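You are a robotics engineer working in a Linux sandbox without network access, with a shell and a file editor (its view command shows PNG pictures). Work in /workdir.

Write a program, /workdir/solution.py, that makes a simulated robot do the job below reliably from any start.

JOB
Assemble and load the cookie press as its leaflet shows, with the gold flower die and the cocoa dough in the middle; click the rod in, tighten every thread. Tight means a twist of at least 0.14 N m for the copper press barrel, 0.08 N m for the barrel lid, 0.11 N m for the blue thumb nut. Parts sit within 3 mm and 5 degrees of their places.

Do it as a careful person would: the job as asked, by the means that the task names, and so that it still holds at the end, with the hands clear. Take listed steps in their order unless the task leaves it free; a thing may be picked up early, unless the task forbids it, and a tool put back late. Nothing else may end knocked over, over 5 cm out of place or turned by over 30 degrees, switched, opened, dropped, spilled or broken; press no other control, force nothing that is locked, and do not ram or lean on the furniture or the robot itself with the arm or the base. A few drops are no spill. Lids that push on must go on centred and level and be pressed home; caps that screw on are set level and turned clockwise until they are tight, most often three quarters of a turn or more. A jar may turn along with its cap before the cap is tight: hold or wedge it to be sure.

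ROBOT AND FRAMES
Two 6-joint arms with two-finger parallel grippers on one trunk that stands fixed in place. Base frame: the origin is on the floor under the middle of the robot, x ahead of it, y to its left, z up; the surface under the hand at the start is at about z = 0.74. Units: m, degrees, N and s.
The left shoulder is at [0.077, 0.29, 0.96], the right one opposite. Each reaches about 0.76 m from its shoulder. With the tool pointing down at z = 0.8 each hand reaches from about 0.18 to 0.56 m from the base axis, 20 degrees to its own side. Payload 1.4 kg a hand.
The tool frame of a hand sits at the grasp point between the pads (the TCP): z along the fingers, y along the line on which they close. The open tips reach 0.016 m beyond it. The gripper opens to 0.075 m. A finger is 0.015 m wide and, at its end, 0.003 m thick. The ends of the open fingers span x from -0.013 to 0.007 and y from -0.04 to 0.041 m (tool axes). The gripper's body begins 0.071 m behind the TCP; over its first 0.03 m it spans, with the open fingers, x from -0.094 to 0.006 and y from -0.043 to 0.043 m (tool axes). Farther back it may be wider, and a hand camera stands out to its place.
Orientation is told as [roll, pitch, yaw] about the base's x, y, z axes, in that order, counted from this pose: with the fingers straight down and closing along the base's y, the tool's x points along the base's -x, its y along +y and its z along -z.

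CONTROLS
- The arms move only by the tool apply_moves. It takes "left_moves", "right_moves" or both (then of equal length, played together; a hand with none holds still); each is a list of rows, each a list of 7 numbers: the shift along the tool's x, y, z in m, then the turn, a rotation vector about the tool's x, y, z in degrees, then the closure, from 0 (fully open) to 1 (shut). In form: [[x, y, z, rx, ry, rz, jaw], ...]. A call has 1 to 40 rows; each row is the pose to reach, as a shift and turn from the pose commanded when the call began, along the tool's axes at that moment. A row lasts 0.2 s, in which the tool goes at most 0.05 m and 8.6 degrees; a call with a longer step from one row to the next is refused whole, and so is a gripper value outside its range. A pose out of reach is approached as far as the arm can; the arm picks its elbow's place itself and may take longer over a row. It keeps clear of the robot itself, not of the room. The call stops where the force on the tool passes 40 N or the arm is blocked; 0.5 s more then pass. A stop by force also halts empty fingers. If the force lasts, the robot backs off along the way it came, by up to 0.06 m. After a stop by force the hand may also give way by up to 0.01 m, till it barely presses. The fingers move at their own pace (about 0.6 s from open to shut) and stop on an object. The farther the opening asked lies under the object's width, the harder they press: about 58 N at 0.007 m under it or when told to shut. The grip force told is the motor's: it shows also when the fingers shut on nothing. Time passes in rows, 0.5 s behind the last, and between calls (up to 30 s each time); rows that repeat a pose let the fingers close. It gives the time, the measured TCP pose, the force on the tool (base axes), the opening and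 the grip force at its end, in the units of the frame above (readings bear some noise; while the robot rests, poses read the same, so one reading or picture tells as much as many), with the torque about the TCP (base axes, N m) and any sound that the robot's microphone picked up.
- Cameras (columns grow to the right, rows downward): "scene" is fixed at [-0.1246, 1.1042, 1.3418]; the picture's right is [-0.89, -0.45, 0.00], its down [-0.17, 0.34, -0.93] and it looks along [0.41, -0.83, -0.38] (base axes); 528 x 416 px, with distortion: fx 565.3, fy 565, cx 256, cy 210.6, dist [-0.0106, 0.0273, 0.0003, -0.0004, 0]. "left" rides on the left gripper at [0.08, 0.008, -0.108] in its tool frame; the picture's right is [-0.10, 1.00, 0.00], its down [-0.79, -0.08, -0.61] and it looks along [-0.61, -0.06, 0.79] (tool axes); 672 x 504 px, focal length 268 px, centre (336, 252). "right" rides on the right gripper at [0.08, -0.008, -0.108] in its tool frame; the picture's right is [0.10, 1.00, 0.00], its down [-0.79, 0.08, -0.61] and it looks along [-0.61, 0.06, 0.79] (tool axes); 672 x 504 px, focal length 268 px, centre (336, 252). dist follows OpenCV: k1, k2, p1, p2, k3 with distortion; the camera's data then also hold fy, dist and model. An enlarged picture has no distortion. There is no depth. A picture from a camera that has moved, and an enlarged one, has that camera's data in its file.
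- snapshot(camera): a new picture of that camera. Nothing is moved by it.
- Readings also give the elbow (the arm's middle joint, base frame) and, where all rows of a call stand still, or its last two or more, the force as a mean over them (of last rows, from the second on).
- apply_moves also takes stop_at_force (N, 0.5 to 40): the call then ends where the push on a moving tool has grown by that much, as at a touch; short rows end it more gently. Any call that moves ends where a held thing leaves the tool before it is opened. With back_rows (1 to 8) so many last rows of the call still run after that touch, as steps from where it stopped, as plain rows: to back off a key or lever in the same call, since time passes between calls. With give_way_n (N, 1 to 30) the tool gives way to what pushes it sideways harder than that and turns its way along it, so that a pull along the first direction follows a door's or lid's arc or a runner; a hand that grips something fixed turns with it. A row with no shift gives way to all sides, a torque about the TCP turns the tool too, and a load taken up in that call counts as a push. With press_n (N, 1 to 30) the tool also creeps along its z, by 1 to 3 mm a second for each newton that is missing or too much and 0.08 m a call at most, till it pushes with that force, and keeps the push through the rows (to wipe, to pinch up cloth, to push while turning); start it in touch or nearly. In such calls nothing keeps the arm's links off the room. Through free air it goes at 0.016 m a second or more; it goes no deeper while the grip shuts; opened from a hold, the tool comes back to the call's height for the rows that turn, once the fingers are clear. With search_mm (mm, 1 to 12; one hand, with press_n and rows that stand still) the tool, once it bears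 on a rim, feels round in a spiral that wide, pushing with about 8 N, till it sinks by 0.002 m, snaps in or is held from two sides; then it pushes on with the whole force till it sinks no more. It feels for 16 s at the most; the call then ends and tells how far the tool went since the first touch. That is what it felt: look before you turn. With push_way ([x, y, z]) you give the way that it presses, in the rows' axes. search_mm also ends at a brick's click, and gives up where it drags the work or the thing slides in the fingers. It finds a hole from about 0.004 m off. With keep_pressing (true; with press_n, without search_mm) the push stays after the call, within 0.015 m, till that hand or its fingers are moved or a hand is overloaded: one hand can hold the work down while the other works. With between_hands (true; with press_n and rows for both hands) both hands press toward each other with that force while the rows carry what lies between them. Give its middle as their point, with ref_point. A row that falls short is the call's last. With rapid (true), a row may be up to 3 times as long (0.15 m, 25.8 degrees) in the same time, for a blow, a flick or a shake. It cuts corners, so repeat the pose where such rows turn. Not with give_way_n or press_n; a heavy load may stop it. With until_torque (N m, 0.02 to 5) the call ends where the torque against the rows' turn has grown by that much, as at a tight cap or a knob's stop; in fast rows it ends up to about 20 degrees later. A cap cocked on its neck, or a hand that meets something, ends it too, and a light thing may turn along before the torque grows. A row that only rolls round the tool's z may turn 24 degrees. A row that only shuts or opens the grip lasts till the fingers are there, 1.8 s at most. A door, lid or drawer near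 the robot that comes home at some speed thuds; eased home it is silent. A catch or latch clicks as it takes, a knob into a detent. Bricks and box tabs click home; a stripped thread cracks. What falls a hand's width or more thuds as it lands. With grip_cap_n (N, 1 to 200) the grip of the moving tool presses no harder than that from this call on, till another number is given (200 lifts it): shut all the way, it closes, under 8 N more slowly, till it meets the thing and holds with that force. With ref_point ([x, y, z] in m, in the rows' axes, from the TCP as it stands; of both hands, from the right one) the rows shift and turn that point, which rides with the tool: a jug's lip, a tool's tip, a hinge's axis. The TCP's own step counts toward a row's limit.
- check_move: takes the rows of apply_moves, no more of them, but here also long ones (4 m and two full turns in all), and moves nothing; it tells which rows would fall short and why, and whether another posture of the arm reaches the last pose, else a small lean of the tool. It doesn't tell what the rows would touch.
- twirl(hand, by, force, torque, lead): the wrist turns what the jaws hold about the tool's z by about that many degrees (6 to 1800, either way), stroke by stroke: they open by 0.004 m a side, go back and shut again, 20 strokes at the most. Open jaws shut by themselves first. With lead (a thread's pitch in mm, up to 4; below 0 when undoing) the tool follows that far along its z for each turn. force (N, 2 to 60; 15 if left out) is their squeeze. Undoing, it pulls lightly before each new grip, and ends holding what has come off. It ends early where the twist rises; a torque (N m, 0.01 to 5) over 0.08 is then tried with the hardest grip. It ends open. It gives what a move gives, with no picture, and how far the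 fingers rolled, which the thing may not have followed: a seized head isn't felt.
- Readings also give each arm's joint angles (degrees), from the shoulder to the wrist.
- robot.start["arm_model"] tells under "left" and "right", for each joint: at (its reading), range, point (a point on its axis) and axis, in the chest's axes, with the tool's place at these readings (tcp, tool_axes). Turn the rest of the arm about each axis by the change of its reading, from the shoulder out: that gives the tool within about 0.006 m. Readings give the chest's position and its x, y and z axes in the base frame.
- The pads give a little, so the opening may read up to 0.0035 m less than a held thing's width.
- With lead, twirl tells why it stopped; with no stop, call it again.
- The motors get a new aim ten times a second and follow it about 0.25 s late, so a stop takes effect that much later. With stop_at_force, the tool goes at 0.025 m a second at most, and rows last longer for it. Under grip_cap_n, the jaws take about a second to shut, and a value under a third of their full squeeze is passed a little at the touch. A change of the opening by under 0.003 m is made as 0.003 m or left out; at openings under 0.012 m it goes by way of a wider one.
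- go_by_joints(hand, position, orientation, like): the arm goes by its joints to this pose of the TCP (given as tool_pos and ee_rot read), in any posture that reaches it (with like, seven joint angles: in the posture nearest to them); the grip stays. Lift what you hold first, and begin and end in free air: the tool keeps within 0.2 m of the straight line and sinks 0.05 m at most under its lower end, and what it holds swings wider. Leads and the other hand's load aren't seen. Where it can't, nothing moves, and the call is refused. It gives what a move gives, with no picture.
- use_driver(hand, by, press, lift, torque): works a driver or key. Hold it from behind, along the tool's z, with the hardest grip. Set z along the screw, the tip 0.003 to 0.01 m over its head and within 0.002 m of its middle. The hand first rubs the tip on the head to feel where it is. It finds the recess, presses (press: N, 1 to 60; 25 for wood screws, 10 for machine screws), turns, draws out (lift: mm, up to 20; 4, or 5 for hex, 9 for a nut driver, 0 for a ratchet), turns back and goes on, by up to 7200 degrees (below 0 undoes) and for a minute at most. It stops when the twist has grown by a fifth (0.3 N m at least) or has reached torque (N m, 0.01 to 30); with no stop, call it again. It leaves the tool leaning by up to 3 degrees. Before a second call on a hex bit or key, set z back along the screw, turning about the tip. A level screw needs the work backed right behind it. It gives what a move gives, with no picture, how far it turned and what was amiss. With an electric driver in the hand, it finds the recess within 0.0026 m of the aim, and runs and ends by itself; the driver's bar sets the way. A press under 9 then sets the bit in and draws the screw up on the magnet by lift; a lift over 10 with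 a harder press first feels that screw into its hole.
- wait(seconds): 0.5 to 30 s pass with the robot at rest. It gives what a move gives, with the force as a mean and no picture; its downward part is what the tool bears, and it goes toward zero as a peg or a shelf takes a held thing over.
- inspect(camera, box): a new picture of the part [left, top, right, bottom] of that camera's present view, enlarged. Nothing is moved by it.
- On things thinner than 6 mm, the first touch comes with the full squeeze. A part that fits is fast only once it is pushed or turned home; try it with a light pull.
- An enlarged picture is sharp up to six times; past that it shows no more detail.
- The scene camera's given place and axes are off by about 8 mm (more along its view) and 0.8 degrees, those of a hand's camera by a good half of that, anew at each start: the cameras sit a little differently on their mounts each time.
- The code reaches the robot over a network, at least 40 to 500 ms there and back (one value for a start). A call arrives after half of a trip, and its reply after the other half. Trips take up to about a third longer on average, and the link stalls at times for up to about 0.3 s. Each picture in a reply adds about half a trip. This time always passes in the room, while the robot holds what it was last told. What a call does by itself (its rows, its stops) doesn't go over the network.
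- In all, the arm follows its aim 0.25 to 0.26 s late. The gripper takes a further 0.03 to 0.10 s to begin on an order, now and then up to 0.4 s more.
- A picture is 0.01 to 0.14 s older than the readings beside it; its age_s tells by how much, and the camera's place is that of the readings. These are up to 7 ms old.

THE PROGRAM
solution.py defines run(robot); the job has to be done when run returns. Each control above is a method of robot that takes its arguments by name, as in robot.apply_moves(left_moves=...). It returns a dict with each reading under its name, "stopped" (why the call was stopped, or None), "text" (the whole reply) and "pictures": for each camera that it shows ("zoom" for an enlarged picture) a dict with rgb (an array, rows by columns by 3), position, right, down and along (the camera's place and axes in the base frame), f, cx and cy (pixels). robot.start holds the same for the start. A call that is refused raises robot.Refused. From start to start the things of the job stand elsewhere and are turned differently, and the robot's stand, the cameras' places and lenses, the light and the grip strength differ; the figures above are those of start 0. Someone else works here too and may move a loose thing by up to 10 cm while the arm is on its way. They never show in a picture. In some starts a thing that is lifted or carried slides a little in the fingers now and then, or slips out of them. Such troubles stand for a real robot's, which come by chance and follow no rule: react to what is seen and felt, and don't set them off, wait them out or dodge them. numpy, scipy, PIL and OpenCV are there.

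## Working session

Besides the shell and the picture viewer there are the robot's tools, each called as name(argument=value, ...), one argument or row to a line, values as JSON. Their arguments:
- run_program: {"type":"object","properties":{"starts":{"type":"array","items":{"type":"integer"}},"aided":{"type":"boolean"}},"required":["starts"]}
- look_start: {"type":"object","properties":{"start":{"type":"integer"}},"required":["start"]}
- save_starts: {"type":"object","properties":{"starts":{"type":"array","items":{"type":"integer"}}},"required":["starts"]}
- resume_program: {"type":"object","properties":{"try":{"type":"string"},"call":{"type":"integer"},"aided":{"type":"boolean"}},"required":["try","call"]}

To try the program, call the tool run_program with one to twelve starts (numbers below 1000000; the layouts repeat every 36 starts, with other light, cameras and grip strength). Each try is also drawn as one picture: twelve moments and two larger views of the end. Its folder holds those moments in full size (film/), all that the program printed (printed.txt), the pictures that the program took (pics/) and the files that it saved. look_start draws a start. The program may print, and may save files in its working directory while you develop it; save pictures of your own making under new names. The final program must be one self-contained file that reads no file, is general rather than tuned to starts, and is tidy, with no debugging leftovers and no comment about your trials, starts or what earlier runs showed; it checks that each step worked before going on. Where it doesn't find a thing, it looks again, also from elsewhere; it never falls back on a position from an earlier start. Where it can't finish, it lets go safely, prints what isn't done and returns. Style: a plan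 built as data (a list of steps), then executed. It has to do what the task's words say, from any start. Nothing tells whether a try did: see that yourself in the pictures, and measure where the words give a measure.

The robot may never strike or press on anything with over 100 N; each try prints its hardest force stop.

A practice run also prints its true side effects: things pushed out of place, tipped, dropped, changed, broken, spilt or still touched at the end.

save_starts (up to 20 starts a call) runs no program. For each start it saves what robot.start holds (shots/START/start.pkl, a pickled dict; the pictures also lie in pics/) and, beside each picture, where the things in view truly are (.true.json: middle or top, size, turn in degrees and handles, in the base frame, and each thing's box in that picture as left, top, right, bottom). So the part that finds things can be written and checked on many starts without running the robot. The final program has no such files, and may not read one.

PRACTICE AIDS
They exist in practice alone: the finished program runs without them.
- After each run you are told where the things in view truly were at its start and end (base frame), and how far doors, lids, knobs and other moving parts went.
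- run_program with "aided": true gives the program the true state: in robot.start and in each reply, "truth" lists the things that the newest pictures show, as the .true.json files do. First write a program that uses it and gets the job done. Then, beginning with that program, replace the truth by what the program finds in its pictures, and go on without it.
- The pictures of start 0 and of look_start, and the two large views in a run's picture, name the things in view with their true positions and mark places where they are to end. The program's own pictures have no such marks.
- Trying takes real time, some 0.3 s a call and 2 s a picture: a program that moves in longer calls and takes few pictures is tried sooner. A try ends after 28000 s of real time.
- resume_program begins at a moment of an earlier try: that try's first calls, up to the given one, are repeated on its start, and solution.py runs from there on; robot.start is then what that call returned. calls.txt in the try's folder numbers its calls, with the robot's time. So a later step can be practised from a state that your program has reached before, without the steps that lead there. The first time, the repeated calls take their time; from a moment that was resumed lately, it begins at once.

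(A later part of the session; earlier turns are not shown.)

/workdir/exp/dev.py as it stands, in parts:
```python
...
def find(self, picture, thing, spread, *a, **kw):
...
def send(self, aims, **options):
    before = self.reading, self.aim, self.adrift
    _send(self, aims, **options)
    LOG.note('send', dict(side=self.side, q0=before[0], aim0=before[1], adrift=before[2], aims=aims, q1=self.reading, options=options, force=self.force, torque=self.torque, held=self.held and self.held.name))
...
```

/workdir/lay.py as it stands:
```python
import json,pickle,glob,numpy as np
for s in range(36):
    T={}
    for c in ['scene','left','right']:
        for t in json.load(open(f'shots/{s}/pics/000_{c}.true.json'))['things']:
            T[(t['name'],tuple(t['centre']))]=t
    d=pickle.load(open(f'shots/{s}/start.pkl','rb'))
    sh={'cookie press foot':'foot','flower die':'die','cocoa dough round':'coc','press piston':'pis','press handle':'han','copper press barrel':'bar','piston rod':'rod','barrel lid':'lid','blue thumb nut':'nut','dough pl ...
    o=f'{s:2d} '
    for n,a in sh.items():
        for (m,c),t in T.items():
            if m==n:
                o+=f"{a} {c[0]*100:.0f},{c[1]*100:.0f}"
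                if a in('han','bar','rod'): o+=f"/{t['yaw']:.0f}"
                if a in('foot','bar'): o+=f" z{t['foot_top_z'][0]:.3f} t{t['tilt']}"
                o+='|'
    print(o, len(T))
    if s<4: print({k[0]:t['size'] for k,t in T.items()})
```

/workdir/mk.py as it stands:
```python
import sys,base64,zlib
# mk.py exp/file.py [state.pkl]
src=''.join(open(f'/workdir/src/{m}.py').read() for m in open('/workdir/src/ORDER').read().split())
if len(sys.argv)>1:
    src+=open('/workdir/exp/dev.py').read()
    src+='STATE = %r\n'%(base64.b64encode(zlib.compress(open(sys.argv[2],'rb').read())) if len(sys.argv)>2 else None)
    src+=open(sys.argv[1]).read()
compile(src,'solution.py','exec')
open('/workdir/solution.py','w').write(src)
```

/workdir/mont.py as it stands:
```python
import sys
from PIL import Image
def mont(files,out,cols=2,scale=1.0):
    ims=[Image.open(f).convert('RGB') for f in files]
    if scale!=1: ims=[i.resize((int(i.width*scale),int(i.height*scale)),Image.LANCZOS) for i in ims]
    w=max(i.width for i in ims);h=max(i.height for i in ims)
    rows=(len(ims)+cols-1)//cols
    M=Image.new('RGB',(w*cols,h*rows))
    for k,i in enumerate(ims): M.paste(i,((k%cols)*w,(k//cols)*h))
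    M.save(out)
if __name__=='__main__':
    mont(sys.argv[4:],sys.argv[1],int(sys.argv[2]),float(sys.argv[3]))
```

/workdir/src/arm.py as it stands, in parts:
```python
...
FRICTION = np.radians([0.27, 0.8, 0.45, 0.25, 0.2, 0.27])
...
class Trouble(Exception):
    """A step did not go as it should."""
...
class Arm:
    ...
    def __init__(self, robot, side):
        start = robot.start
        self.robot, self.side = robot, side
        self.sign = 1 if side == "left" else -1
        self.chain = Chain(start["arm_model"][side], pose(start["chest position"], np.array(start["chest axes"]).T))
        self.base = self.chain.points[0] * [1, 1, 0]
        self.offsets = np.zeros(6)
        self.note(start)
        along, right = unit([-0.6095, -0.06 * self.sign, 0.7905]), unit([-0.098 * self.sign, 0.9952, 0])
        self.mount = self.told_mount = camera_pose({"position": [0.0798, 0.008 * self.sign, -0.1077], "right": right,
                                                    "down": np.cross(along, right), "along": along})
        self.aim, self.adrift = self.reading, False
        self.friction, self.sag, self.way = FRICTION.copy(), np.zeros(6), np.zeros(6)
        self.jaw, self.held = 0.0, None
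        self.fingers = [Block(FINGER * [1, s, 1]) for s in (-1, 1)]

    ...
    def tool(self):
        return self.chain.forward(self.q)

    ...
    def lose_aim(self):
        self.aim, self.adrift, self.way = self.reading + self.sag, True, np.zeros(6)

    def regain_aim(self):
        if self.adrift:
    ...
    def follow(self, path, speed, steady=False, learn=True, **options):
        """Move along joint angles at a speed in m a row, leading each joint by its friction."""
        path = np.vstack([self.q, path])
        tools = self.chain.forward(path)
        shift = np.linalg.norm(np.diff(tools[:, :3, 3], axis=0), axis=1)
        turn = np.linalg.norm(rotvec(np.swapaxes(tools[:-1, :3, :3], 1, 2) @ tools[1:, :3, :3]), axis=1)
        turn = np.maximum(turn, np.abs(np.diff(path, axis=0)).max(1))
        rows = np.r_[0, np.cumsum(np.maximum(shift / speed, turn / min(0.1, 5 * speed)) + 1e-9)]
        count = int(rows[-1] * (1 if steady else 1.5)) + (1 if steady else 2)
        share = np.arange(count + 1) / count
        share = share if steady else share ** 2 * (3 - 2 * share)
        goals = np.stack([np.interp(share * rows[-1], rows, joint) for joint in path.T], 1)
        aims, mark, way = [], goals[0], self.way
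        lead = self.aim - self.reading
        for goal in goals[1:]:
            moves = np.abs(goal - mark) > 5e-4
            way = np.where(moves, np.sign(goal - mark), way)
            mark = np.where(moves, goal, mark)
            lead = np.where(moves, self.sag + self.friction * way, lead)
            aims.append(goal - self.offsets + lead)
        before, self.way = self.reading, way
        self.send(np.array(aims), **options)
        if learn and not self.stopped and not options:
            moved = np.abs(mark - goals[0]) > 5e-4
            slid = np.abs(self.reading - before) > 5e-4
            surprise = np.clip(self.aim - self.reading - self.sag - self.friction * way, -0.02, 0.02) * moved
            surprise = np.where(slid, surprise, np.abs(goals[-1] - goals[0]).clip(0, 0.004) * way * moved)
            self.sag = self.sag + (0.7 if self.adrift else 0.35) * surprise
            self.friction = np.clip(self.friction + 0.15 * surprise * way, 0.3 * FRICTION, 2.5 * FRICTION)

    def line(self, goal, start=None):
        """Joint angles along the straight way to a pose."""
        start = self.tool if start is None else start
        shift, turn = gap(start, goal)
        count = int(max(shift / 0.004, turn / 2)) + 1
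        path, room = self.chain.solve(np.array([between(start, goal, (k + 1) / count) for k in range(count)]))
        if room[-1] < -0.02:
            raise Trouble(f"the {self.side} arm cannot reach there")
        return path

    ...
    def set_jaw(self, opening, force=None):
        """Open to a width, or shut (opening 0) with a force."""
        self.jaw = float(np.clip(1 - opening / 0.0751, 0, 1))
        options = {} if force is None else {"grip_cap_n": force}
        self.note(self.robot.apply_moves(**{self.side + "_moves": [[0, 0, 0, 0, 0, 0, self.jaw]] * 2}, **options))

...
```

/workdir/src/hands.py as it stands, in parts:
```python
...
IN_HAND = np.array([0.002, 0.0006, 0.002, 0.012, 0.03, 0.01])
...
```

```bash
cd /workdir && cat src/hands.py exp/dev.py exp/common.py exp/m1.py exp/m2.py dv.py
```

```text
SURVEY = np.array([(1.0, 23, 80, 78, 90, 0), (0.7, 40, 63, 76, 100, -55), (-0.3, 46, 58, 76, 90, 55), (0.2, 45, 54, 72, 82, 0),
                   (-0.8, 29, 74, 76, 90, -18), (-0.9, 45, 60, 80, 75, -95), (0.6, 34, 76, 80, 105, 93),
                   (-0.1, 20, 88, 84, 90, 0)])
ON_TABLE = np.array([0.004, 0.004, 0.0012, 0.004, 0.004, 0.004])
IN_HAND = np.array([0.002, 0.0006, 0.002, 0.012, 0.03, 0.01])


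def survey_postures(arm):
    middle, spread = (20, 35) if arm.sign > 0 else (42, 22)
    return np.radians(np.c_[middle + spread * SURVEY[:, 0], SURVEY[:, 1:]])


def upright_grasps(thing, part, yaws, leans):
    """Tool poses, in an upright part's frame, with the lowest corner of the fingers at the part's tip height."""
    grasps = []
    for lean in leans:
        for yaw in yaws:
            axes = hand_axes(yaw, -lean)
            pad = np.array([0.001 + 0.003 * math.sin(math.radians(lean)), 0, 0.012])
            lowest = (FINGER[:4] @ axes[2]).min() / 1000
            grasps.append(pose([*-(axes @ pad)[:2], part.tip - lowest], axes))
    return np.array(grasps)


def spun(T, degrees):
    """The pose turned about the upright through its origin by each of the angles."""
    return np.array([turned(T, UP * math.radians(angle), T[:3, 3]) for angle in degrees])


class Hands:
    """Taking, carrying and setting down."""

    def __init__(self, world):
        self.world = world

    def awkwardness(self, arm, tools, rise, width, load=None, ignore=()):
        """A cost for each tool pose, and for the pose that much above it; infinite where either is out of the question."""
        both = np.stack([tools, tools + pose(rise * UP) - np.eye(4)])
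        q, room = arm.chain.solve(both)
        cost = np.full(len(tools), np.inf)
        fit = np.flatnonzero(room.min(0) > 0.035)
        if len(fit):
            clear = self.world.clearance(arm, q[:, fit], width, load, ignore, both=False).min(0)
            lean = np.degrees(np.arccos(-tools[fit, 2, 2].clip(-1, 1)))
            camera = apply(inv(self.world.shelf.T), (both[1, fit] @ arm.mount)[:, :3, 3])
            cost[fit] = np.where(clear > 0.002, (lean / 20) ** 2 + 0.02 / (clear + 0.002) + 0.15 / room.min(0)[fit]
                                 + 0.3 * q[0, fit, 5] ** 2 + 0.7 * (q[0, fit, 4] - math.pi / 2) ** 2
                                 + 100 * np.maximum(0.18 - camera[:, 0], 0), np.inf)
        return cost

    def spot(self, arm, thing, spread=ON_TABLE):
        picture = arm.picture(self.frame(thing, 2.5 * spread[0]))
        fit = self.world.find(picture, thing, spread)
        if fit is None or fit.support < 0.3:
            raise Trouble(f"the {thing.name} is not where it was")
        thing.T = fit.T

    def frame(self, thing, margin):
        corners = thing.corners(self.world.pose_of(thing))
        return corners + margin * unit(corners - corners.mean(0))

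    def take(self, arm, thing, grasp, rise, force=None):
        part = PARTS[thing.name]
        arm.jaw = 1 - part.opening / 0.0751
        self.world.travel(arm, shifted(thing.T @ grasp, rise * UP))
        self.spot(arm, thing)
        arm.slide(thing.T @ grasp, within=0.0008, point=(0, 0, 0.012))
        arm.set_jaw(0, force or part.force)
        grip = inv(arm.tool) @ thing.T
        middle = apply(grip, apply(grasp, [0, 0, 0.012]))
        thing.grip, arm.held = shifted(grip, [0, -middle[1], 0]), thing
        if abs(arm.width + 0.0015 - part.width) > 0.004:
            raise Trouble(f"the fingers did not close on the {thing.name}")

    def feel(self, arm, picture):
        """Measure how the held part lies in the fingers."""
        thing = arm.held
        fit = self.world.find(picture, thing, IN_HAND, arm.tool[:3, :3])
        if fit is None or fit.support < 0.3:
            raise Trouble(f"the {thing.name} is not in the fingers")
        thing.grip = inv(arm.tool) @ fit.T

    def let_go(self, arm, rise, gap=0.012):
        thing = arm.held
        self.world.pose_of(thing)
        arm.set_jaw(PARTS[thing.name].width + gap)
        arm.held = thing.grip = None
        arm.slide(shifted(arm.tool, rise * UP), speed=0.012)

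    def lower(self, arm, depth, push=0.004, step=0.006):
        """Go down by up to depth, in steps, until the hand lags by push. Gives the way left."""
        top = arm.tool
        for gone in np.linspace(0, depth, int(depth / step) + 2)[1:]:
            arm.follow(arm.line(shifted(top, -gone * UP)), 0.003, learn=False)
            if arm.stopped or apply(arm.tool, [0, 0, 0])[2] - (top[2, 3] - gone) > push:
                break
        return arm.tool[2, 3] - (top[2, 3] - depth)

    def centre(self, arm, press, height, within=0.0006):
        """Bring the held part, upright, over the press's axis with its bottom at a height, by looking at both."""
        thing = arm.held
        for _ in range(7):
            picture = arm.picture(np.vstack([self.frame(thing, 0.004), self.frame(press, 0.006)]))
            self.feel(arm, picture)
            fit = self.world.find(picture, press, ON_TABLE * [0.6, 0.6, 1, 1, 1, 1])
            if fit is None or fit.support < 0.3:
                raise Trouble("the press is not where it was")
            press.T = fit.T
            now = self.world.pose_of(thing)
            goal = pose(apply(press.T, [0, 0, height]), rot(swing(now[:3, 2], UP)) @ now[:3, :3])
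            miss = goal[:3, 3] - now[:3, 3]
            if np.linalg.norm(miss * [1, 1, 0.3]) < within and gap(goal, now)[1] < 1.0:
                return
            arm.slide(goal @ inv(thing.grip), within=within, point=thing.grip[:3, 3])
        raise Trouble(f"the {thing.name} could not be centred")


def lying_grasps(slants):
    """Tool poses across a lying barrel, whose x points down; a slant leans the fingers toward its plain end."""
    pad = spatial.ConvexHull(FINGER[:, [0, 2]] / 1000).equations
    collar = np.array([(x, 0, 0.099) for x in np.linspace(-0.011, 0.011, 5)])
    grasps = []
    for slant in np.radians(slants):
        along = np.array([math.cos(slant), 0, -math.sin(slant)])
        for across in np.array([(0, -1, 0), (0, 1, 0)]):
            for height in (0.072, 0.064, 0.056, 0.048):
                grasp = pose([0, 0, height] - 0.006 * along, np.array([np.cross(across, along), across, along]).T)
                beside = (apply(inv(grasp), collar)[:, [0, 2]] @ pad[:, :2].T + pad[:, 2]).max(1).min()
                if beside > 0.004 and apply(inv(grasp), BARREL.corners)[:, 2].min() > -0.06:
                    grasps.append(grasp)
                    break
    return np.array(grasps)


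import pickle, time, base64, zlib, os
np.set_printoptions(precision=2, suppress=True, linewidth=200)
class Logged:
    def __init__(self, robot):
        self._r = robot; self.Refused = robot.Refused; self.start = robot.start
        self._f = open('log.pkl', 'wb'); self.n = 0; self.truth = robot.start.get('truth')
        self._put('start', {}, robot.start)
    def _put(self, name, kw, r):
        r = dict(r); r['pictures'] = {k: {a: b for a, b in v.items() if a != 'rgb'} for k, v in (r.get('pictures') or {}).items()}
        pickle.dump((self.n, name, kw, r), self._f); self._f.flush()
    def note(self, tag, data):
        pickle.dump((self.n, 'note', tag, data), self._f); self._f.flush()
    def __getattr__(self, name):
        f = getattr(self._r, name)
        def call(**kw):
            r = f(**kw); self.n += 1; self._put(name, kw, r); self.truth = r.get('truth', self.truth); return r
        return call
def say(*a): print('[%d]' % LOG.n, *a)
NAMES = {'cookie press foot': 'foot', 'flower die': 'die', 'star die': 'other die', 'ribbon die': 'other die', 'honey dough round': 'honey',
         'cocoa dough round': 'cocoa', 'press piston': 'piston', 'press handle': 'handle', 'copper press barrel': 'barrel', 'piston rod': 'rod',
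         'barrel lid': 'lid', 'blue thumb nut': 'nut', 'dough plate': 'plate', 'rod holder': 'rod holder', 'die holder': 'die holder'}
def true_things(truth):
    out = []; had = set()
    for t in truth:
        n = NAMES.get(t['name']); key = (t['name'], tuple(t['centre']))
        if not n or key in had: continue
        had.add(key)
        th = Thing(n, PARTS[n].shapes if n in PARTS else STANDS[n]); c = np.array(t['centre']); R = rot(UP * math.radians(t['yaw']))
        if n == 'barrel':
            R = R @ rot(UP * math.pi) @ rot([0, math.radians(88.5), 0]); th.T = pose([c[0], c[1], 0.7652] - 0.056 * R[:, 2], R)
        else:
            z = {'die': .76, 'other die': .76, 'honey': .7437, 'cocoa': .7437, 'rod': .748}.get(n, .74)
            th.T = pose([c[0], c[1], z], R)
        out.append(th)
    return out
def tell_truth(*names):
    LOG.snapshot(camera='scene')
    for t in LOG.truth or []:
        if NAMES.get(t['name']) in names: say('   true', NAMES[t['name']], t['centre'], 'yaw', t['yaw'], 'tilt', t.get('tilt'), t.get('foot_top_z'))
def draw(pic, solids, covers=(), img=None, col=(255, 0, 255)):
    img = pic.rgb.copy() if img is None else img
    o, P, t, g = visible_edges(pic, solids, covers, spacing=6)
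    if len(o):
        for x, y in edge_pixels(pic, [T for _, T in solids], o, P, t)[0]: cv2.circle(img, (int(x * 16), int(y * 16)), 14, col, -1, cv2.LINE_AA, 4)
    return img
_find = World.find
def find(self, picture, thing, spread, *a, **kw):
    guess = kw.get('guess'); guess = self.pose_of(thing) if guess is None else guess
    fit = _find(self, picture, thing, spread, *a, **kw)
    if not hasattr(picture, 'n'): picture.n = LOG.n
    LOG.note('find', dict(n=picture.n, name=thing.name, C=picture.T, guess=guess, T=fit and fit.T, support=fit and fit.support, tool=picture.arm.tool, side=picture.arm.side, width=picture.arm.width, spread=spread))
    if fit and picture.zoom > 1.05:
        picture.drawn = draw(picture, thing.solids(inv(picture.T) @ fit.T), self.covers(picture, thing), getattr(picture, 'drawn', None), (0, 255, 0) if thing.grip is not None else (255, 0, 255))
        cv2.imwrite('fit_%03d.jpg' % picture.n, picture.drawn[..., ::-1])
        if VERBOSE: say('  find', thing.name, 'sup %.2f seen %.0f' % (fit.support, fit.seen * 1000), 'shift', (thing.middle(fit.T) - thing.middle(guess)) * 1000, 'turn', np.degrees(rotvec(fit.T[:3, :3] @ guess[:3, :3].T)))
    return fit
World.find = find
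VERBOSE = True
class Saver(pickle.Pickler):
    def persistent_id(self, o):
        if isinstance(o, Logged): return ('robot',)
        if isinstance(o, (Turned, Block, Part)):
            for k, v in globals().items():
                if v is o: return ('global', k)
            for k, v in PARTS.items():
                if v is o: return ('part', k)
        if isinstance(o, Picture): return ('none',)
        if isinstance(o, type) and globals().get(o.__name__) is o and o.__module__ == World.__module__: return ('global', o.__name__)
class Loader(pickle.Unpickler):
    def persistent_load(self, p):
        return LOG if p[0] == 'robot' else None if p[0] == 'none' else PARTS[p[1]] if p[0] == 'part' else globals()[p[1]]
def save_state(job, tag):
    with open('state_%s.pkl' % tag, 'wb') as f: Saver(f, 2).dump((LOG.n, job))
    say('== state', tag, 'real %.0f s' % (time.time() - T0))
def load_state():
    import io
    n, job = Loader(io.BytesIO(zlib.decompress(base64.b64decode(STATE)))).load(); LOG.n = n
    return job
def begin(robot):
    global LOG, T0
    LOG = Logged(robot); T0 = time.time()
    return LOG
_send = Arm.send
def send(self, aims, **options):
    before = self.reading, self.aim, self.adrift
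    _send(self, aims, **options)
    LOG.note('send', dict(side=self.side, q0=before[0], aim0=before[1], adrift=before[2], aims=aims, q1=self.reading, options=options, force=self.force, torque=self.torque, held=self.held and self.held.name))
Arm.send = send
def plan(H, arm, thing, grasps, rise, places, rise2, ignore=()):
    part = PARTS[thing.name]
    c1 = H.awkwardness(arm, thing.T @ grasps, rise, part.opening, ignore=(thing,) + tuple(ignore))
    best = None
    for k in np.argsort(c1)[:12]:
        if not np.isfinite(c1[k]): break
        c2 = H.awkwardness(arm, places @ grasps[k], rise2, part.opening, ignore=(thing,) + tuple(ignore))
        if best is None or c1[k] + c2.min() < best[0]: best = c1[k] + c2.min(), grasps[k], places[c2.argmin()]
    say('plan', thing.name, '%.2f' % best[0], rpy((thing.T @ best[1])[:3, :3]), rpy((best[2] @ best[1])[:3, :3]))
    return best[1:]
def named(W, n): return [t for t in W.things if t.name == n][0]
def plan(H, arm, thing, grasps, rise, places, rise2, ignore=()):
    part = PARTS[thing.name]
    c1 = H.awkwardness(arm, thing.T @ grasps, rise, part.opening, ignore=(thing,) + tuple(ignore))
    best = None
    for k in np.argsort(c1)[:12]:
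        if not np.isfinite(c1[k]): break
        c2 = H.awkwardness(arm, places @ grasps[k], rise2, part.opening, ignore=(thing,) + tuple(ignore))
        if best is None or c1[k] + c2.min() < best[0]: best = c1[k] + c2.min(), grasps[k], places[c2.argmin()]
    say('plan', thing.name, '%.2f' % best[0], rpy((thing.T @ best[1])[:3, :3]), rpy((best[2] @ best[1])[:3, :3]))
    return best[1:]
def named(W, n): return [t for t in W.things if t.name == n][0]
def run(robot):
    robot = begin(robot); W = World(robot); H = Hands(W)
    W.things = true_things(robot.truth); true = [t.T.copy() for t in W.things]
    b = named(W, 'barrel')
    W.left.offsets = np.radians([0, -1, 1.7, -1.75, -1.05, -1.1]); W.right.offsets = np.radians([.35, .7, -.7, .75, 1.7, -1.5])
    sightings = []
    for arm in W.arms: say(arm.find_mount(arm.adopt(robot.start['pictures'][arm.side])))
    for arm in W.arms[::-1]:
        W.park(W.other(arm))
        for q in survey_postures(arm):
            W.travel(arm, arm.chain.forward(q)); p = arm.picture(); n = 0
            for t in W.things:
                if t.name in ('barrel', 'rod', 'plate', 'die holder', 'rod holder'): continue
                f = W.find(p, t, [.006, .006, .003, .01, .01, .01])
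                if f and f.support > 0.5 and f.seen > 0.08: sightings.append((p, t, apply(inv(p.T), t.middle(f.T)))); n += 1
            say(arm.side, n, np.degrees(arm.q - q), np.degrees(arm.friction), np.degrees(arm.sag))
    t = time.time(); say('cal', W.calibrate(sightings), time.time() - t)
    for arm in W.arms: say(np.degrees(arm.offsets))
    for t, T in zip(W.things, true): say(t.name, (t.T[:3, 3] - T[:3, 3]) * 1000)
    save_state(H, 'survey')
    arm = W.left; foot = named(W, 'foot')
    G, D = plan(H, arm, foot, upright_grasps(foot, PARTS['foot'], range(0, 360, 10), (0, 10, 20)), 0.03, spun(pose([0.35, 0.19, 0.74]), range(0, 360, 10)), 0.03)
    H.take(arm, foot, G, 0.03); say('width', arm.width, arm.squeeze)
    H.feel(arm, arm.picture(H.frame(foot, 0.005)))
    arm.slide(shifted(arm.tool, 0.03 * UP))
    H.feel(arm, arm.picture(H.frame(foot, 0.005)))
    W.travel(arm, shifted(D, 0.03 * UP) @ inv(foot.grip))
    arm.slide(shifted(D, 0.004 * UP) @ inv(foot.grip), within=0.001)
    for k in range(4):
        arm.slide(shifted(D, (0.002 - 0.002 * k) * UP) @ inv(foot.grip)); say('down', (W.pose_of(foot)[2, 3] - 0.74) * 1000, arm.force, np.degrees(arm.aim - arm.reading))
    H.let_go(arm, 0.03); H.spot(arm, foot); tell_truth('foot'); say(foot.T[:3, 3] * 1000)
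    save_state(H, 'foot')
def plan(H, arm, thing, grasps, rise, places, rise2, ignore=()):
    part = PARTS[thing.name]
    c1 = H.awkwardness(arm, thing.T @ grasps, rise, part.opening, ignore=(thing,) + tuple(ignore))
    best = None
    for k in np.argsort(c1)[:12]:
        if not np.isfinite(c1[k]): break
        c2 = H.awkwardness(arm, places @ grasps[k], rise2, part.opening, ignore=(thing,) + tuple(ignore))
        if best is None or c1[k] + c2.min() < best[0]: best = c1[k] + c2.min(), grasps[k], places[c2.argmin()]
    say('plan', thing.name, '%.2f' % best[0], rpy((thing.T @ best[1])[:3, :3]), rpy((best[2] @ best[1])[:3, :3]))
    return best[1:]
def named(W, n): return [t for t in W.things if t.name == n][0]
def run(robot):
    robot = begin(robot); H = load_state(); W = H.world; arm = W.left
    foot = named(W, 'foot'); b = named(W, 'barrel'); Y = range(0, 360, 10)
    b.T = pose([0.525, 0.194, 0.7652], rot(UP * math.radians(90)) @ rot([0, math.radians(88.5), 0])) @ pose([0, 0, -0.056])
    spot = pose([0.46, 0.12, 0.74])
    G, D = plan(H, arm, b, lying_grasps(range(10, 71, 5)), 0.05, spun(spot, Y), 0.03); say(G[:3, 3])
    arm.jaw = 0.1; W.travel(arm, shifted(b.T @ G, 0.05 * UP)); H.spot(arm, b, np.array([.005, .005, .001, .02, .02, .04]))
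    H.take(arm, b, G, 0.05); say('width', arm.width, arm.squeeze)
    arm.slide(shifted(arm.tool, 0.06 * UP)); H.feel(arm, arm.picture(H.frame(b, 0.005)))
    W.travel(arm, shifted(D, 0.03 * UP) @ inv(b.grip)); H.feel(arm, arm.picture(H.frame(b, 0.005)))
    arm.slide(shifted(D, 0.004 * UP) @ inv(b.grip), within=0.001)
    say('left', H.lower(arm, 0.007) * 1000, arm.force)
    H.let_go(arm, 0.07, 0.02); tell_truth('barrel'); b.T = pose([*b.T[:2, 3], 0.74]); H.spot(arm, b)
    save_state(H, 'stood')
    for yaw, h in ((-20, 0.10), (-80, 0.135), (40, 0.15)):
        W.travel(arm, pose(b.T[:3, 3] + h * UP - 0.06 * heading(yaw), hand_axes(yaw, -15))); H.spot(arm, b)
    G, D = plan(H, arm, b, upright_grasps(b, PARTS['barrel'], Y, (0,)), 0.025, spun(shifted(foot.T, 0.036 * UP), Y), 0.015, ignore=(foot,))
    H.take(arm, b, G, 0.025); say('width', arm.width, arm.squeeze)
    arm.slide(shifted(arm.tool, 0.045 * UP))
    W.travel(arm, shifted(D, 0.012 * UP) @ inv(b.grip))
    H.centre(arm, foot, 0.038); tell_truth('foot', 'barrel')
    save_state(H, 'over')
    say('left', H.lower(arm, 0.018) * 1000, arm.force, W.pose_of(b)[:3, 3] * 1000); tell_truth('foot', 'barrel')
    save_state(H, 'in')
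import sys,json,pickle,glob,os,time
for _m in open('/workdir/src/ORDER').read().split(): exec(compile(open(f'/workdir/src/{_m}.py').read(),f'/workdir/src/{_m}.py','exec'))
_s=open('/workdir/exp/dev.py').read(); exec(_s[_s.index('NAMES ='):_s.index('def tell_truth')]); exec(_s[_s.index('def draw'):_s.index('_find =')])
from PIL import Image
np.set_printoptions(precision=2,suppress=True,linewidth=200)
def picdata(f):
    d=json.load(open(f[:-4]+'.json')); d['rgb']=np.array(Image.open(f).convert('RGB')); return d
def loadpic(f):
    d=picdata(f); p=Picture(d); p.T=camera_pose(d); p.name=f
    return p
def loadlog(run):
    L=[]; f=open(run+'/log.pkl','rb')
    while True:
        try: L.append(pickle.load(f))
        except EOFError: return L
class Fake:
    def __init__(s,run):
        s.L=loadlog(run); s.start=dict(s.L[0][3]); s.start['pictures']={h:picdata(f'{run}/pics/000_{h}.png') for h in ('left','right')}
def savemont(imgs,out='v/a.png',cols=3,scale=1):
    if scale!=1: imgs=[cv2.resize(i,None,fx=scale,fy=scale,interpolation=cv2.INTER_AREA) for i in imgs]
    h=max(i.shape[0] for i in imgs); w=max(i.shape[1] for i in imgs); rows=(len(imgs)+cols-1)//cols
    M=np.zeros((h*rows,w*cols,3),np.uint8)
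    for k,i in enumerate(imgs): M[(k//cols)*h:(k//cols)*h+i.shape[0],(k%cols)*w:(k%cols)*w+i.shape[1]]=i
    Image.fromarray(M).save(out)
class Loader(pickle.Unpickler):
    def persistent_load(self, p):
        return None if p[0] in('robot','none') else PARTS[p[1]] if p[0] == 'part' else globals()[p[1]]
def loadstate(f): return Loader(open(f,'rb')).load()[1]
```

View /workdir/start0/pics/000_scene.png

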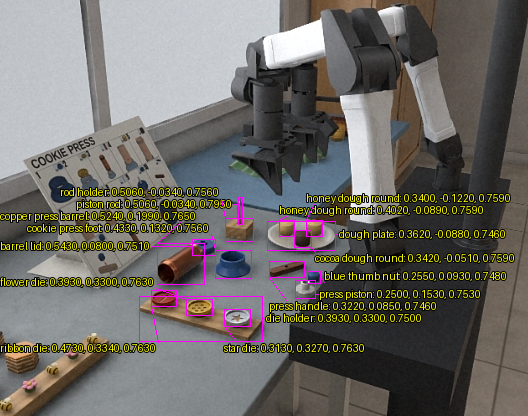

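```bash
cd /workdir && python3 lay.py && ls runs runs/012_start0 runs/013_start0 && nproc && free -g
```

```text
 0 foot 43,13 z0.740 t0|die 39,33|coc 34,-5|pis 25,15|han 32,8/58|bar 52,20/-90 z0.737 t88|rod 51,-3/-83|lid 54,8|nut 26,9|pla 36,-9| 16
{'cookie press foot': [0.08, 0.08, 0.033], 'flower die': [0.047, 0.047, 0.007], 'honey dough round': [0.039, 0.039, 0.03], 'cocoa dough round': [0.039, 0.039, 0.03], 'press piston': [0.041, 0.041, 0.026], 'press handle': [0.088, 0.02, 0.012], 'copper press barrel': [0.053, 0.053, 0.112], 'piston rod': [0.01, 0.01, 0.094], 'barrel lid': [0.057, 0.057, 0.022], 'blue thumb nut': [0.026, 0.026, 0.017], 'dough plate': [0.166, 0.166, 0.011], 'star die': [0.047, 0.047, 0.007], 'rod holder': [0.056, 0.056, 0.032], 'die holder': [0.06, 0.236, 0.02], 'ribbon die': [0.047, 0.047, 0.007]}
 1 foot 67,7 z0.740 t0|die 44,26|coc 43,-10|pis 50,13|han 47,3/-175|bar 65,23/-56 z0.737 t88|rod 60,-5/-67|lid 46,35|nut 43,10|pla 44,-14| 16
{'cookie press foot': [0.08, 0.08, 0.033], 'flower die': [0.047, 0.047, 0.007], 'honey dough round': [0.039, 0.039, 0.03], 'cocoa dough round': [0.039, 0.039, 0.03], 'press piston': [0.041, 0.041, 0.026], 'press handle': [0.088, 0.02, 0.012], 'copper press barrel': [0.053, 0.053, 0.112], 'piston rod': [0.01, 0.01, 0.094], 'barrel lid': [0.057, 0.057, 0.022], 'blue thumb nut': [0.026, 0.026, 0.017], 'dough plate': [0.166, 0.166, 0.011], 'star die': [0.047, 0.047, 0.007], 'die holder': [0.06, 0.236, 0.02], 'rod holder': [0.056, 0.056, 0.032], 'sugar bee': [0.023, 0.014, 0.034]}
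 2 foot 44,7 z0.740 t0|die 48,31|coc 40,-7|pis 69,27|han 70,-9/159|bar 49,42/141 z0.737 t88|rod 62,4/-93|lid 58,23|nut 35,3|pla 43,-11| 16
{'cookie press foot': [0.08, 0.08, 0.033], 'flower die': [0.047, 0.047, 0.007], 'honey dough round': [0.039, 0.039, 0.03], 'cocoa dough round': [0.039, 0.039, 0.03], 'press piston': [0.041, 0.041, 0.026], 'press handle': [0.088, 0.02, 0.012], 'copper press barrel': [0.053, 0.053, 0.112], 'piston rod': [0.01, 0.01, 0.094], 'barrel lid': [0.057, 0.057, 0.022], 'blue thumb nut': [0.026, 0.026, 0.017], 'dough plate': [0.166, 0.166, 0.011], 'star die': [0.047, 0.047, 0.007], 'die holder': [0.06, 0.236, 0.02], 'sugar bee': [0.023, 0.014, 0.034], 'ribbon die': [0.047, 0.047, 0.007]}
 3 foot 47,14 z0.740 t0|die 48,32|coc 44,-5|pis 42,42|han 68,2/65|bar 60,19/-47 z0.737 t88|rod 59,-4/-88|lid 37,24|nut 48,4|pla 46,-9| 16
{'cookie press foot': [0.08, 0.08, 0.033], 'flower die': [0.047, 0.047, 0.007], 'honey dough round': [0.039, 0.039, 0.03], 'cocoa dough round': [0.039, 0.039, 0.03], 'press piston': [0.041, 0.041, 0.026], 'press handle': [0.088, 0.02, 0.012], 'copper press barrel': [0.053, 0.053, 0.112], 'piston rod': [0.01, 0.01, 0.094], 'barrel lid': [0.057, 0.057, 0.022], 'blue thumb nut': [0.026, 0.026, 0.017], 'star die': [0.047, 0.047, 0.007], 'dough plate': [0.166, 0.166, 0.011], 'die holder': [0.06, 0.236, 0.02], 'sugar bee': [0.023, 0.014, 0.034], 'ribbon die': [0.047, 0.047, 0.007]}
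 4 foot 40,7 z0.740 t0|die 40,37|coc 31,-6|pis 52,9|han 60,-11/-19|bar 53,21/46 z0.737 t88|rod 56,-2/-83|lid 31,20|nut 42,18|pla 33,-10| 16
 5 foot 57,-14 z0.740 t0|die 42,18|coc 31,-15|pis 39,4|han 59,-2/-66|bar 44,32/8 z0.737 t88|rod 46,-4/-87|lid 23,2|nut 21,-20|pla 34,-18| 16
 6 foot 44,5 z0.740 t0|die 45,28|coc 39,-8|pis 47,38|han 64,-17/-93|bar 61,5/-64 z0.737 t88|rod 57,-5/-88|lid 55,18|nut 41,20|pla 41,-12| 16
 7 foot 46,2 z0.740 t0|die 44,27|coc 34,-11|pis 55,38|han 56,-20/-33|bar 45,19/21 z0.737 t88|rod 57,-7/-72|lid 33,1|nut 34,10|pla 36,-14| 16
 8 foot 47,13 z0.740 t0|die 46,27|coc 40,-0|pis 35,17|han 58,11/-42|bar 66,34/-100 z0.737 t88|rod 57,2/-85|lid 38,38|nut 57,-15|pla 42,-4| 16
 9 foot 37,17 z0.740 t0|die 46,36|coc 35,-5|pis 63,11|han 56,-13/37|bar 58,21/150 z0.737 t88|rod 59,-3/-69|lid 54,8|nut 30,26|pla 38,-8| 16
10 foot 57,16 z0.740 t0|die 49,31|coc 37,-0|pis 32,17|han 54,-10/147|bar 29,33/-100 z0.737 t88|rod 56,-1/-95|lid 41,15|nut 27,3|pla 39,-4| 16
11 foot 30,15 z0.740 t0|die 49,29|coc 36,-6|pis 40,21|han 57,-20/160|bar 59,0/-46 z0.737 t88|rod 53,-11/-80|lid 57,13|nut 44,6|pla 38,-10| 16
12 foot 45,10 z0.740 t0|die 47,33|coc 38,-5|pis 48,21|han 35,6/-128|bar 66,31/62 z0.737 t88|rod 56,3/-78|lid 52,42|nut 63,9|pla 40,-8| 16
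13 foot 42,4 z0.740 t0|die 38,26|coc 28,-7|pis 49,9|han 55,-13/-114|bar 57,9/-48 z0.732 t89|rod 54,-2/-111|lid 34,13|nut 30,2|pla 31,-10| 16
14 foot 29,3 z0.740 t0|die 41,23|coc 30,-16|pis 24,19|han 50,-18/154|bar 40,2/82 z0.737 t88|rod 54,-8/-63|lid 50,11|nut 33,-5|pla 32,-20| 16
15 foot 52,0 z0.740 t0|die 33,26|coc 30,-12|pis 29,9|han 52,-19/15|bar 42,38/7 z0.737 t88|rod 49,-11/-71|lid 46,12|nut 30,2|pla 31,-15| 16
16 foot 46,16 z0.740 t0|die 41,45|coc 37,4|pis 51,29|han 59,25/81|bar 59,41/81 z0.737 t88|rod 60,11/-105|lid 36,28|nut 26,10|pla 40,-0| 16
17 foot 55,10 z0.740 t0|die 49,31|coc 34,-1|pis 39,21|han 71,-13/-27|bar 51,20/173 z0.737 t88|rod 53,-3/-83|lid 29,23|nut 42,10|pla 37,-4| 16
18 foot 55,3 z0.740 t0|die 58,24|coc 44,-10|pis 56,13|han 66,12/78|bar 53,36/45 z0.737 t88|rod 64,-8/-107|lid 44,4|nut 40,19|pla 46,-14| 15
19 foot 43,1 z0.740 t0|die 48,32|coc 39,-12|pis 47,16|han 57,-16/-132|bar 57,17/1 z0.737 t88|rod 56,-6/-95|lid 34,15|nut 52,4|pla 41,-16| 16
20 foot 44,10 z0.740 t0|die 38,32|coc 32,-3|pis 47,43|han 56,-12/167|bar 53,23/-39 z0.737 t88|rod 50,-5/-95|lid 29,12|nut 21,3|pla 34,-7| 16
21 foot 55,7 z0.740 t0|die 43,31|coc 43,-10|pis 33,0|han 60,-8/91|bar 44,19/6 z0.733 t89|rod 66,3/-52|lid 36,10|nut 38,21|pla 45,-14| 16
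22 foot 41,19 z0.740 t0|die 42,34|coc 29,-6|pis 26,25|han 54,-10/-1|bar 54,18/103 z0.737 t88|rod 40,6/-77|lid 26,16|nut 29,6|pla 32,-10| 16
23 foot 34,26 z0.740 t0|die 48,46|coc 34,3|pis 50,19|han 63,-1/79|bar 49,30/-115 z0.737 t88|rod 50,5/-87|lid 62,10|nut 40,15|pla 36,-0| 16
24 foot 51,26 z0.740 t0|die 52,36|coc 40,7|pis 61,20|han 62,4/0|bar 44,50/132 z0.737 t88|rod 55,10/-95|lid 31,23|nut 28,5|pla 42,3| 16
25 foot 48,7 z0.740 t0|die 52,36|coc 39,-6|pis 35,10|han 59,-9/63|bar 59,23/62 z0.737 t88|rod 59,3/-90|lid 37,22|nut 47,19|pla 41,-10| 16
26 foot 42,12 z0.740 t0|die 48,41|coc 43,-1|pis 53,20|han 63,-8/-138|bar 63,16/155 z0.737 t88|rod 62,5/-55|lid 64,27|nut 45,21| 16
27 foot 41,14 z0.740 t0|die 34,36|coc 30,-2|pis 38,24|han 56,0/64|bar 53,12/-46 z0.737 t88|rod 47,-1/-76|lid 26,8|nut 31,15|pla 32,-6| 16
28 foot 55,8 z0.740 t0|die 38,33|coc 31,-7|pis 31,40|han 39,18/30|bar 55,22/-6 z0.737 t88|rod 46,-8/-104|lid 43,7|nut 28,13|pla 33,-10| 16
29 foot 43,13 z0.740 t0|die 36,34|coc 29,-3|pis 23,24|han 55,16/56|bar 57,26/16 z0.737 t88|rod 49,-6/-119|lid 33,21|nut 50,-13|pla 31,-7| 16
30 foot 30,13 z0.740 t0|die 44,36|coc 29,-4|pis 41,10|han 47,-10/-173|bar 55,25/58 z0.737 t88|rod 49,5/-76|lid 27,24|nut 39,18|pla 31,-8| 16
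31 foot 50,26 z0.740 t0|die 47,43|coc 41,4|pis 65,38|han 62,-0/15|bar 64,28/16 z0.737 t88|rod 64,11/-111|lid 33,29|nut 42,14|pla 43,1| 16
32 foot 48,19 z0.740 t0|die 40,40|coc 40,1|pis 30,11|han 59,13/25|bar 54,30/-6 z0.737 t88|rod 56,3/-73|lid 37,13|nut 34,26|pla 41,-2| 16
33 foot 35,9 z0.740 t0|die 45,29|coc 32,-4|pis 40,41|han 54,-12/-63|bar 49,13/76 z0.737 t88|rod 48,1/-88|lid 27,20|nut 28,33|pla 34,-8| 16
34 foot 53,11 z0.740 t0|die 51,37|coc 46,-4|pis 37,23|han 56,-20/-177|bar 68,14/27 z0.737 t88|rod 67,-2/-61|lid 65,26|nut 50,28|pla 48,-8| 16
35 foot 54,5 z0.740 t0|die 36,30|coc 28,-5|pis 56,29|han 43,-9/90|bar 55,20/-172 z0.737 t88|rod 41,8/-88|lid 29,17|nut 30,10|pla 31,-8| 16
runs:
003_start0
004_start0
005_start0
005_start36
006_start0
007_start0
008_start0
009_start0
010_start0
011_start0
012_start0
013_start0
014_start0
015_start0

runs/012_start0:
calls.txt
film
film.png
fit_065.jpg
fit_075.jpg
fit_082.jpg
fit_085.jpg
fit_093.jpg
fit_095.jpg
fit_097.jpg
fit_106.jpg
fit_108.jpg
fit_119.jpg
fit_121.jpg
fit_123.jpg
fit_125.jpg
log.pkl
pics
printed.txt
solution.py
state_die.pkl
state_looked.pkl
state_stood.pkl

runs/013_start0:
calls.txt
film
film.png
fit_095.jpg
fit_097.jpg
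fit_106.jpg
log.pkl
pics
printed.txt
solution.py
2
               total        used        free      shared  buff/cache   available
Mem:               3           0           3           0           0           3
Swap:              0           0           0
```

```bash
cd /workdir && python3 - <<'E'
s=open('src/arm.py').read()
a=s.index('        before, self.way = self.reading, way')
b=s.index('    def line(')
s=s[:a]+'''        before, self.way = self.reading, way
        self.send(np.array(aims), **options)
        self.doubt[:, 0, 0] += 1e-4 * shift.sum() + 1e-7
        if learn and not self.stopped and not options:
            surprise = np.clip(self.aim - self.reading - self.sag - self.friction * way, -0.02, 0.02)
            stuck = np.abs(self.reading - before) < 5e-4
            surprise = np.where(stuck, np.abs(goals[-1] - goals[0]).clip(0, 0.003) * way, surprise)
            self.learn(surprise, np.abs(mark - goals[0]) > 5e-4, 0.002 + 0.06 * speed)

    def learn(self, surprise, moved, noise):
        """A Kalman step for each joint's sag and friction, from how far it ended off its expected place."""
        effect = np.stack([moved, self.way * moved], 1)
        spread = np.einsum("jab,jb->ja", self.doubt, effect)
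        gain = spread / (np.sum(spread * effect, 1) + noise ** 2)[:, None]
        self.doubt -= gain[:, :, None] * spread[:, None]
        self.sag = self.sag + gain[:, 0] * surprise
        self.friction = np.clip(self.friction + gain[:, 1] * surprise, 0.3 * FRICTION, 2.5 * FRICTION)

'''+s[b:]
s=s.replace('''        self.jaw, self.held = 0.0, None
''','''        self.doubt = np.array([np.diag([0.004, 0.25 * friction]) ** 2 for friction in FRICTION])
        self.jaw, self.held = 0.0, None
''')
s=s.replace('''        self.aim, self.adrift, self.way = self.reading + self.sag, True, np.zeros(6)
''','''        self.aim, self.adrift, self.way = self.reading + self.sag, True, np.zeros(6)
        self.doubt[:, 0, 0] += 1e-4
''')
s=s.replace('''        self.jaw = float(np.clip(1 - opening / 0.0751, 0, 1))
''','''        self.jaw = float(np.clip(1 - opening / 0.0751, 0, 1))
        self.doubt[:, 0, 0] += 1e-5
''')
open('src/arm.py','w').write(s)
s=open('src/hands.py').read()
s=s.replace('''        fit = self.world.find(picture, thing, IN_HAND, arm.tool[:3, :3])
        if fit is None or fit.support < 0.3:
            raise Trouble(f"the {thing.name} is not in the fingers")
''','''        fit = self.world.find(picture, thing, IN_HAND, arm.tool[:3, :3])
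        if fit is None or fit.support < 0.5:
            fits = [fit, self.world.find(picture, thing, SLIPPED, arm.tool[:3, :3], count=8)]
            fit = max(filter(None, fits), key=lambda fit: fit.support, default=None)
        if fit is None or fit.support < 0.3:
            raise Trouble(f"the {thing.name} is not in the fingers")
''')
s=s.replace('''IN_HAND = np.array([0.002, 0.0006, 0.002, 0.012, 0.03, 0.01])
''','''IN_HAND = np.array([0.002, 0.0006, 0.002, 0.012, 0.03, 0.01])
SLIPPED = np.array([0.008, 0.002, 0.008, 0.03, 0.15, 0.03])
''')
s=s.replace('height] - 0.006 * along','height] - 0.001 * along')
open('src/hands.py','w').write(s)
s=open('exp/dev.py').read()
s=s.replace('''LOG.n = n
''','''LOG.n = n
    for arm in job.world.arms:
        if not hasattr(arm, 'doubt'):
            arm.doubt = np.array([np.diag([0.004, 0.25 * friction]) ** 2 for friction in FRICTION]); arm.friction = FRICTION.copy()
''')
open('exp/dev.py','w').write(s)
E
python3 mk.py exp/m2.py runs/012_start0/state_die.pkl && echo ok
```

```text
ok
```

resume_program(
  try="012_start0",
  call=93,
  aided=true,
)

```text
start 0: the program crashed; ended at 262 s after 45 calls; force stops 0; side effects: none; picture: runs/016_start0/film.png
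truly, at the start (base frame, m): cookie press foot middle [0.433, 0.132, 0.756], turned 97.0 degrees; flower die middle [0.393, 0.33, 0.763], turned -88.0 degrees; honey dough round middle [0.402, -0.089, 0.759], turned -92.0 degrees; cocoa dough round middle [0.342, -0.051, 0.759], turned -92.0 degrees; honey dough round middle [0.34, -0.122, 0.759], turned -92.0 degrees; press piston middle [0.25, 0.153, 0.753], turned 9.0 degrees; press handle middle [0.322, 0.085, 0.746], turned 58.0 degrees; copper press barrel middle [0.524, 0.199, 0.765], turned -90.0 degrees; piston rod middle [0.506, -0.034, 0.795], turned -83.0 degrees; barrel lid middle [0.543, 0.08, 0.751], turned -148.0 degrees; blue thumb nut middle [0.255, 0.093, 0.748], turned -69.0 degrees; dough plate middle [0.362, -0.088, 0.746], turned -92.0 degrees; star die middle [0.313, 0.327, 0.763], turned -88.0 degrees; rod holder middle [0.506, -0.034, 0.756], turned -83.0 degrees; die holder middle [0.393, 0.33, 0.75], turned -88.0 degrees; ribbon die middle [0.473, 0.334, 0.763], turned -88.0 degrees
truly, at the end (base frame, m): cookie press foot middle [0.345, 0.196, 0.756], turned 90.0 degrees; flower die middle [0.345, 0.196, 0.76], turned -130.0 degrees; honey dough round middle [0.402, -0.089, 0.759], turned -92.0 degrees; cocoa dough round middle [0.342, -0.051, 0.759], turned -92.0 degrees; honey dough round middle [0.34, -0.122, 0.759], turned -92.0 degrees; press piston middle [0.25, 0.153, 0.753], turned 9.0 degrees; press handle middle [0.332, 0.078, 0.746], turned 66.0 degrees; copper press barrel middle [0.322, 0.078, 0.776], turned -99.0 degrees; piston rod middle [0.506, -0.034, 0.795], turned -83.0 degrees; barrel lid middle [0.543, 0.08, 0.751], turned -148.0 degrees; blue thumb nut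 middle [0.254, 0.093, 0.748], turned -68.0 degrees; star die middle [0.313, 0.327, 0.763], turned -88.0 degrees; die holder middle [0.393, 0.33, 0.75], turned -88.0 degrees; ribbon die middle [0.473, 0.334, 0.763], turned -88.0 degrees; rod holder middle [0.506, -0.034, 0.756], turned -83.0 degrees; dough plate middle [0.362, -0.088, 0.746], turned -92.0 degrees
[93] plan barrel 14.38 [  0.  -38.5 -90. ] [-0. 50. 80.]
[93] [-0.    0.    0.07]
[95]   find barrel sup 0.73 seen 365 shift [ 3.78 -0.87 -0.76] turn [-0.23  0.01 -0.93]
[97]   find barrel sup 0.77 seen 359 shift [-0.13 -0.11  0.14] turn [-0.05  0.   -0.  ]
[104] width 0.0474 57.8
[106]   find barrel sup 0.83 seen 284 shift [-0.23  0.13  0.  ] turn [-0.39 -0.03  0.22]
[109]   find barrel sup 0.84 seen 273 shift [-0.22  0.05 -0.18] turn [-0.97 -0.02  0.01]
[117] left 3.767758133852994 [0.2 1.  0.3]
[120]    true barrel [0.455, 0.126, 0.796] yaw 76.0 tilt 0 [0.74, 0.852]
[121]   find barrel sup 0.86 seen 359 shift [0.4  0.1  0.29] turn [0.08 0.31 0.  ]
[121] == state stood real 54 s
[123]   find barrel sup 0.69 seen 509 shift [ 0.11 -1.47 -0.03] turn [-0.33 -0.43  0.  ]
[125]   find barrel sup 0.75 seen 503 shift [-0.13  2.62 -0.23] turn [ 0.03  0.54 -0.  ]
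[127]   find barrel sup 0.77 seen 509 shift [-0.84 -1.97  0.26] turn [ 0.21 -0.14 -0.  ]
[127] plan barrel 2.14 [ 0.09  0.26 20.  ] [  0.46  -0.13 -20.  ]
[129]   find barrel sup 0.77 seen 433 shift [-1.53  2.27 -0.18] turn [-0.23  0.35  0.  ]
[136] width 0.0503 57.5
Traceback (most recent call last):
  File "solution.py", line 1102, in run
    W.travel(arm, shifted(D, 0.012 * UP) @ inv(b.grip))
    ~~~~~~~~^^^^^^^^^^^^^^^^^^^^^^^^^^^^^^^^^^^^^^^^^^^
  File "solution.py", line 766, in travel
    arm.expect_free()
    ~~~~~~~~~~~~~~~^^
  File "solution.py", line 600, in expect_free
    raise Trouble(f"the {self.side} arm was stopped: {self.stopped}")
<run_path>.Trouble: the left arm was stopped: stopped in row 8 (left hand): the held thing left the tool; the commanded pose is now the measured one
```

View /workdir/runs/016_start0/film.png

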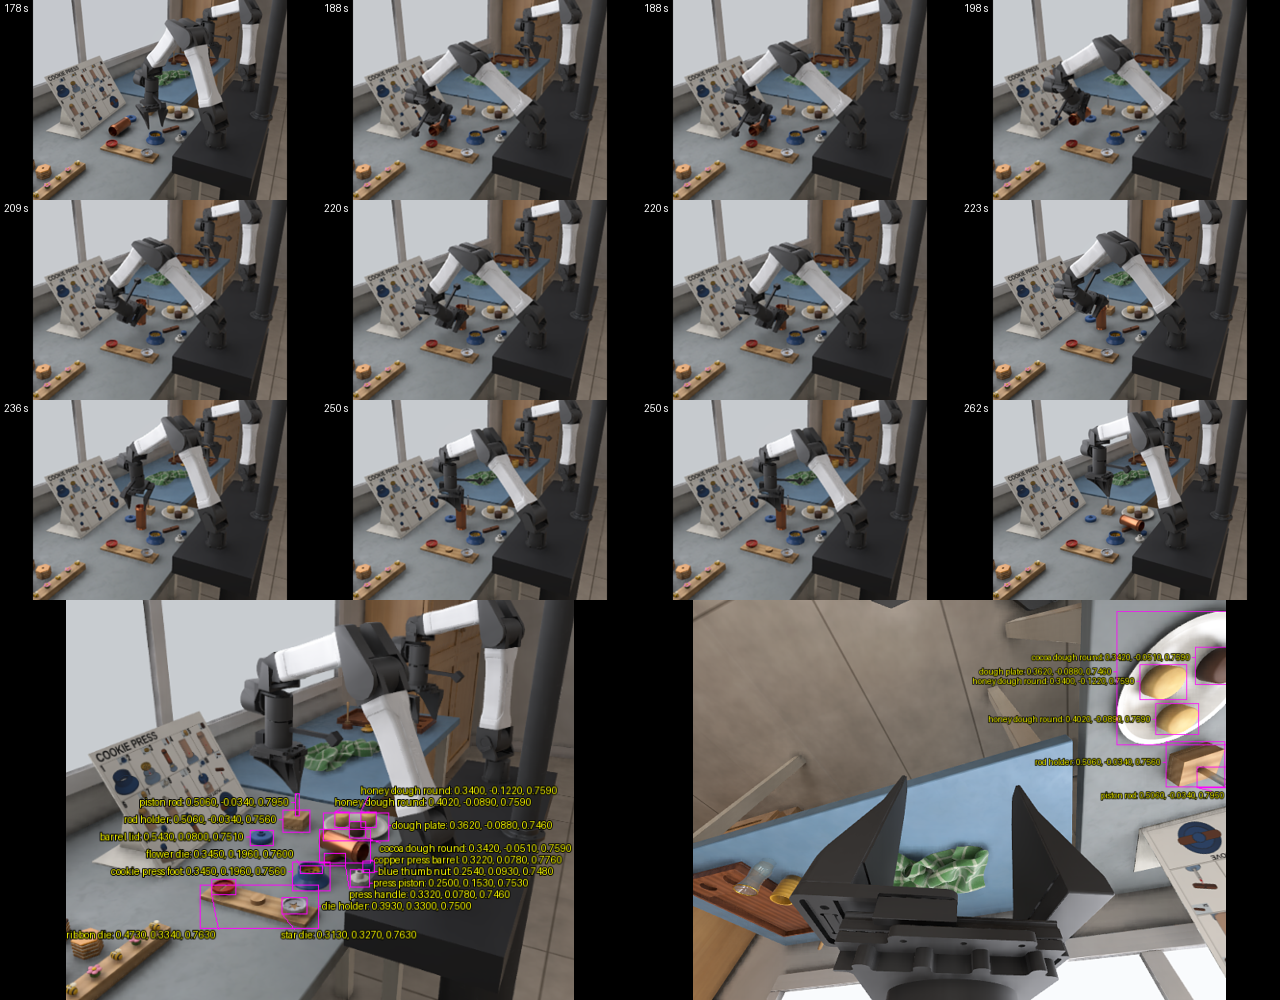

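```bash
cd /workdir && python3 mont.py v/a.png 3 1 runs/016_start0/fit_106.jpg runs/016_start0/fit_121.jpg runs/016_start0/fit_123.jpg runs/016_start0/fit_125.jpg runs/016_start0/fit_127.jpg runs/016_start0/fit_129.jpg; tail -n 14 runs/016_start0/calls.txt | cut -c1-300
```

```text
125 235.8 s inspect
126 243.8 s apply_moves
127 244.0 s inspect
128 247.2 s apply_moves
129 247.4 s inspect
130 249.6 s apply_moves
131 250.8 s apply_moves
132 251.8 s apply_moves
133 252.9 s apply_moves
134 253.9 s apply_moves
135 255.0 s apply_moves
136 256.8 s apply_moves
137 259.4 s apply_moves
138 262.1 s apply_moves
```

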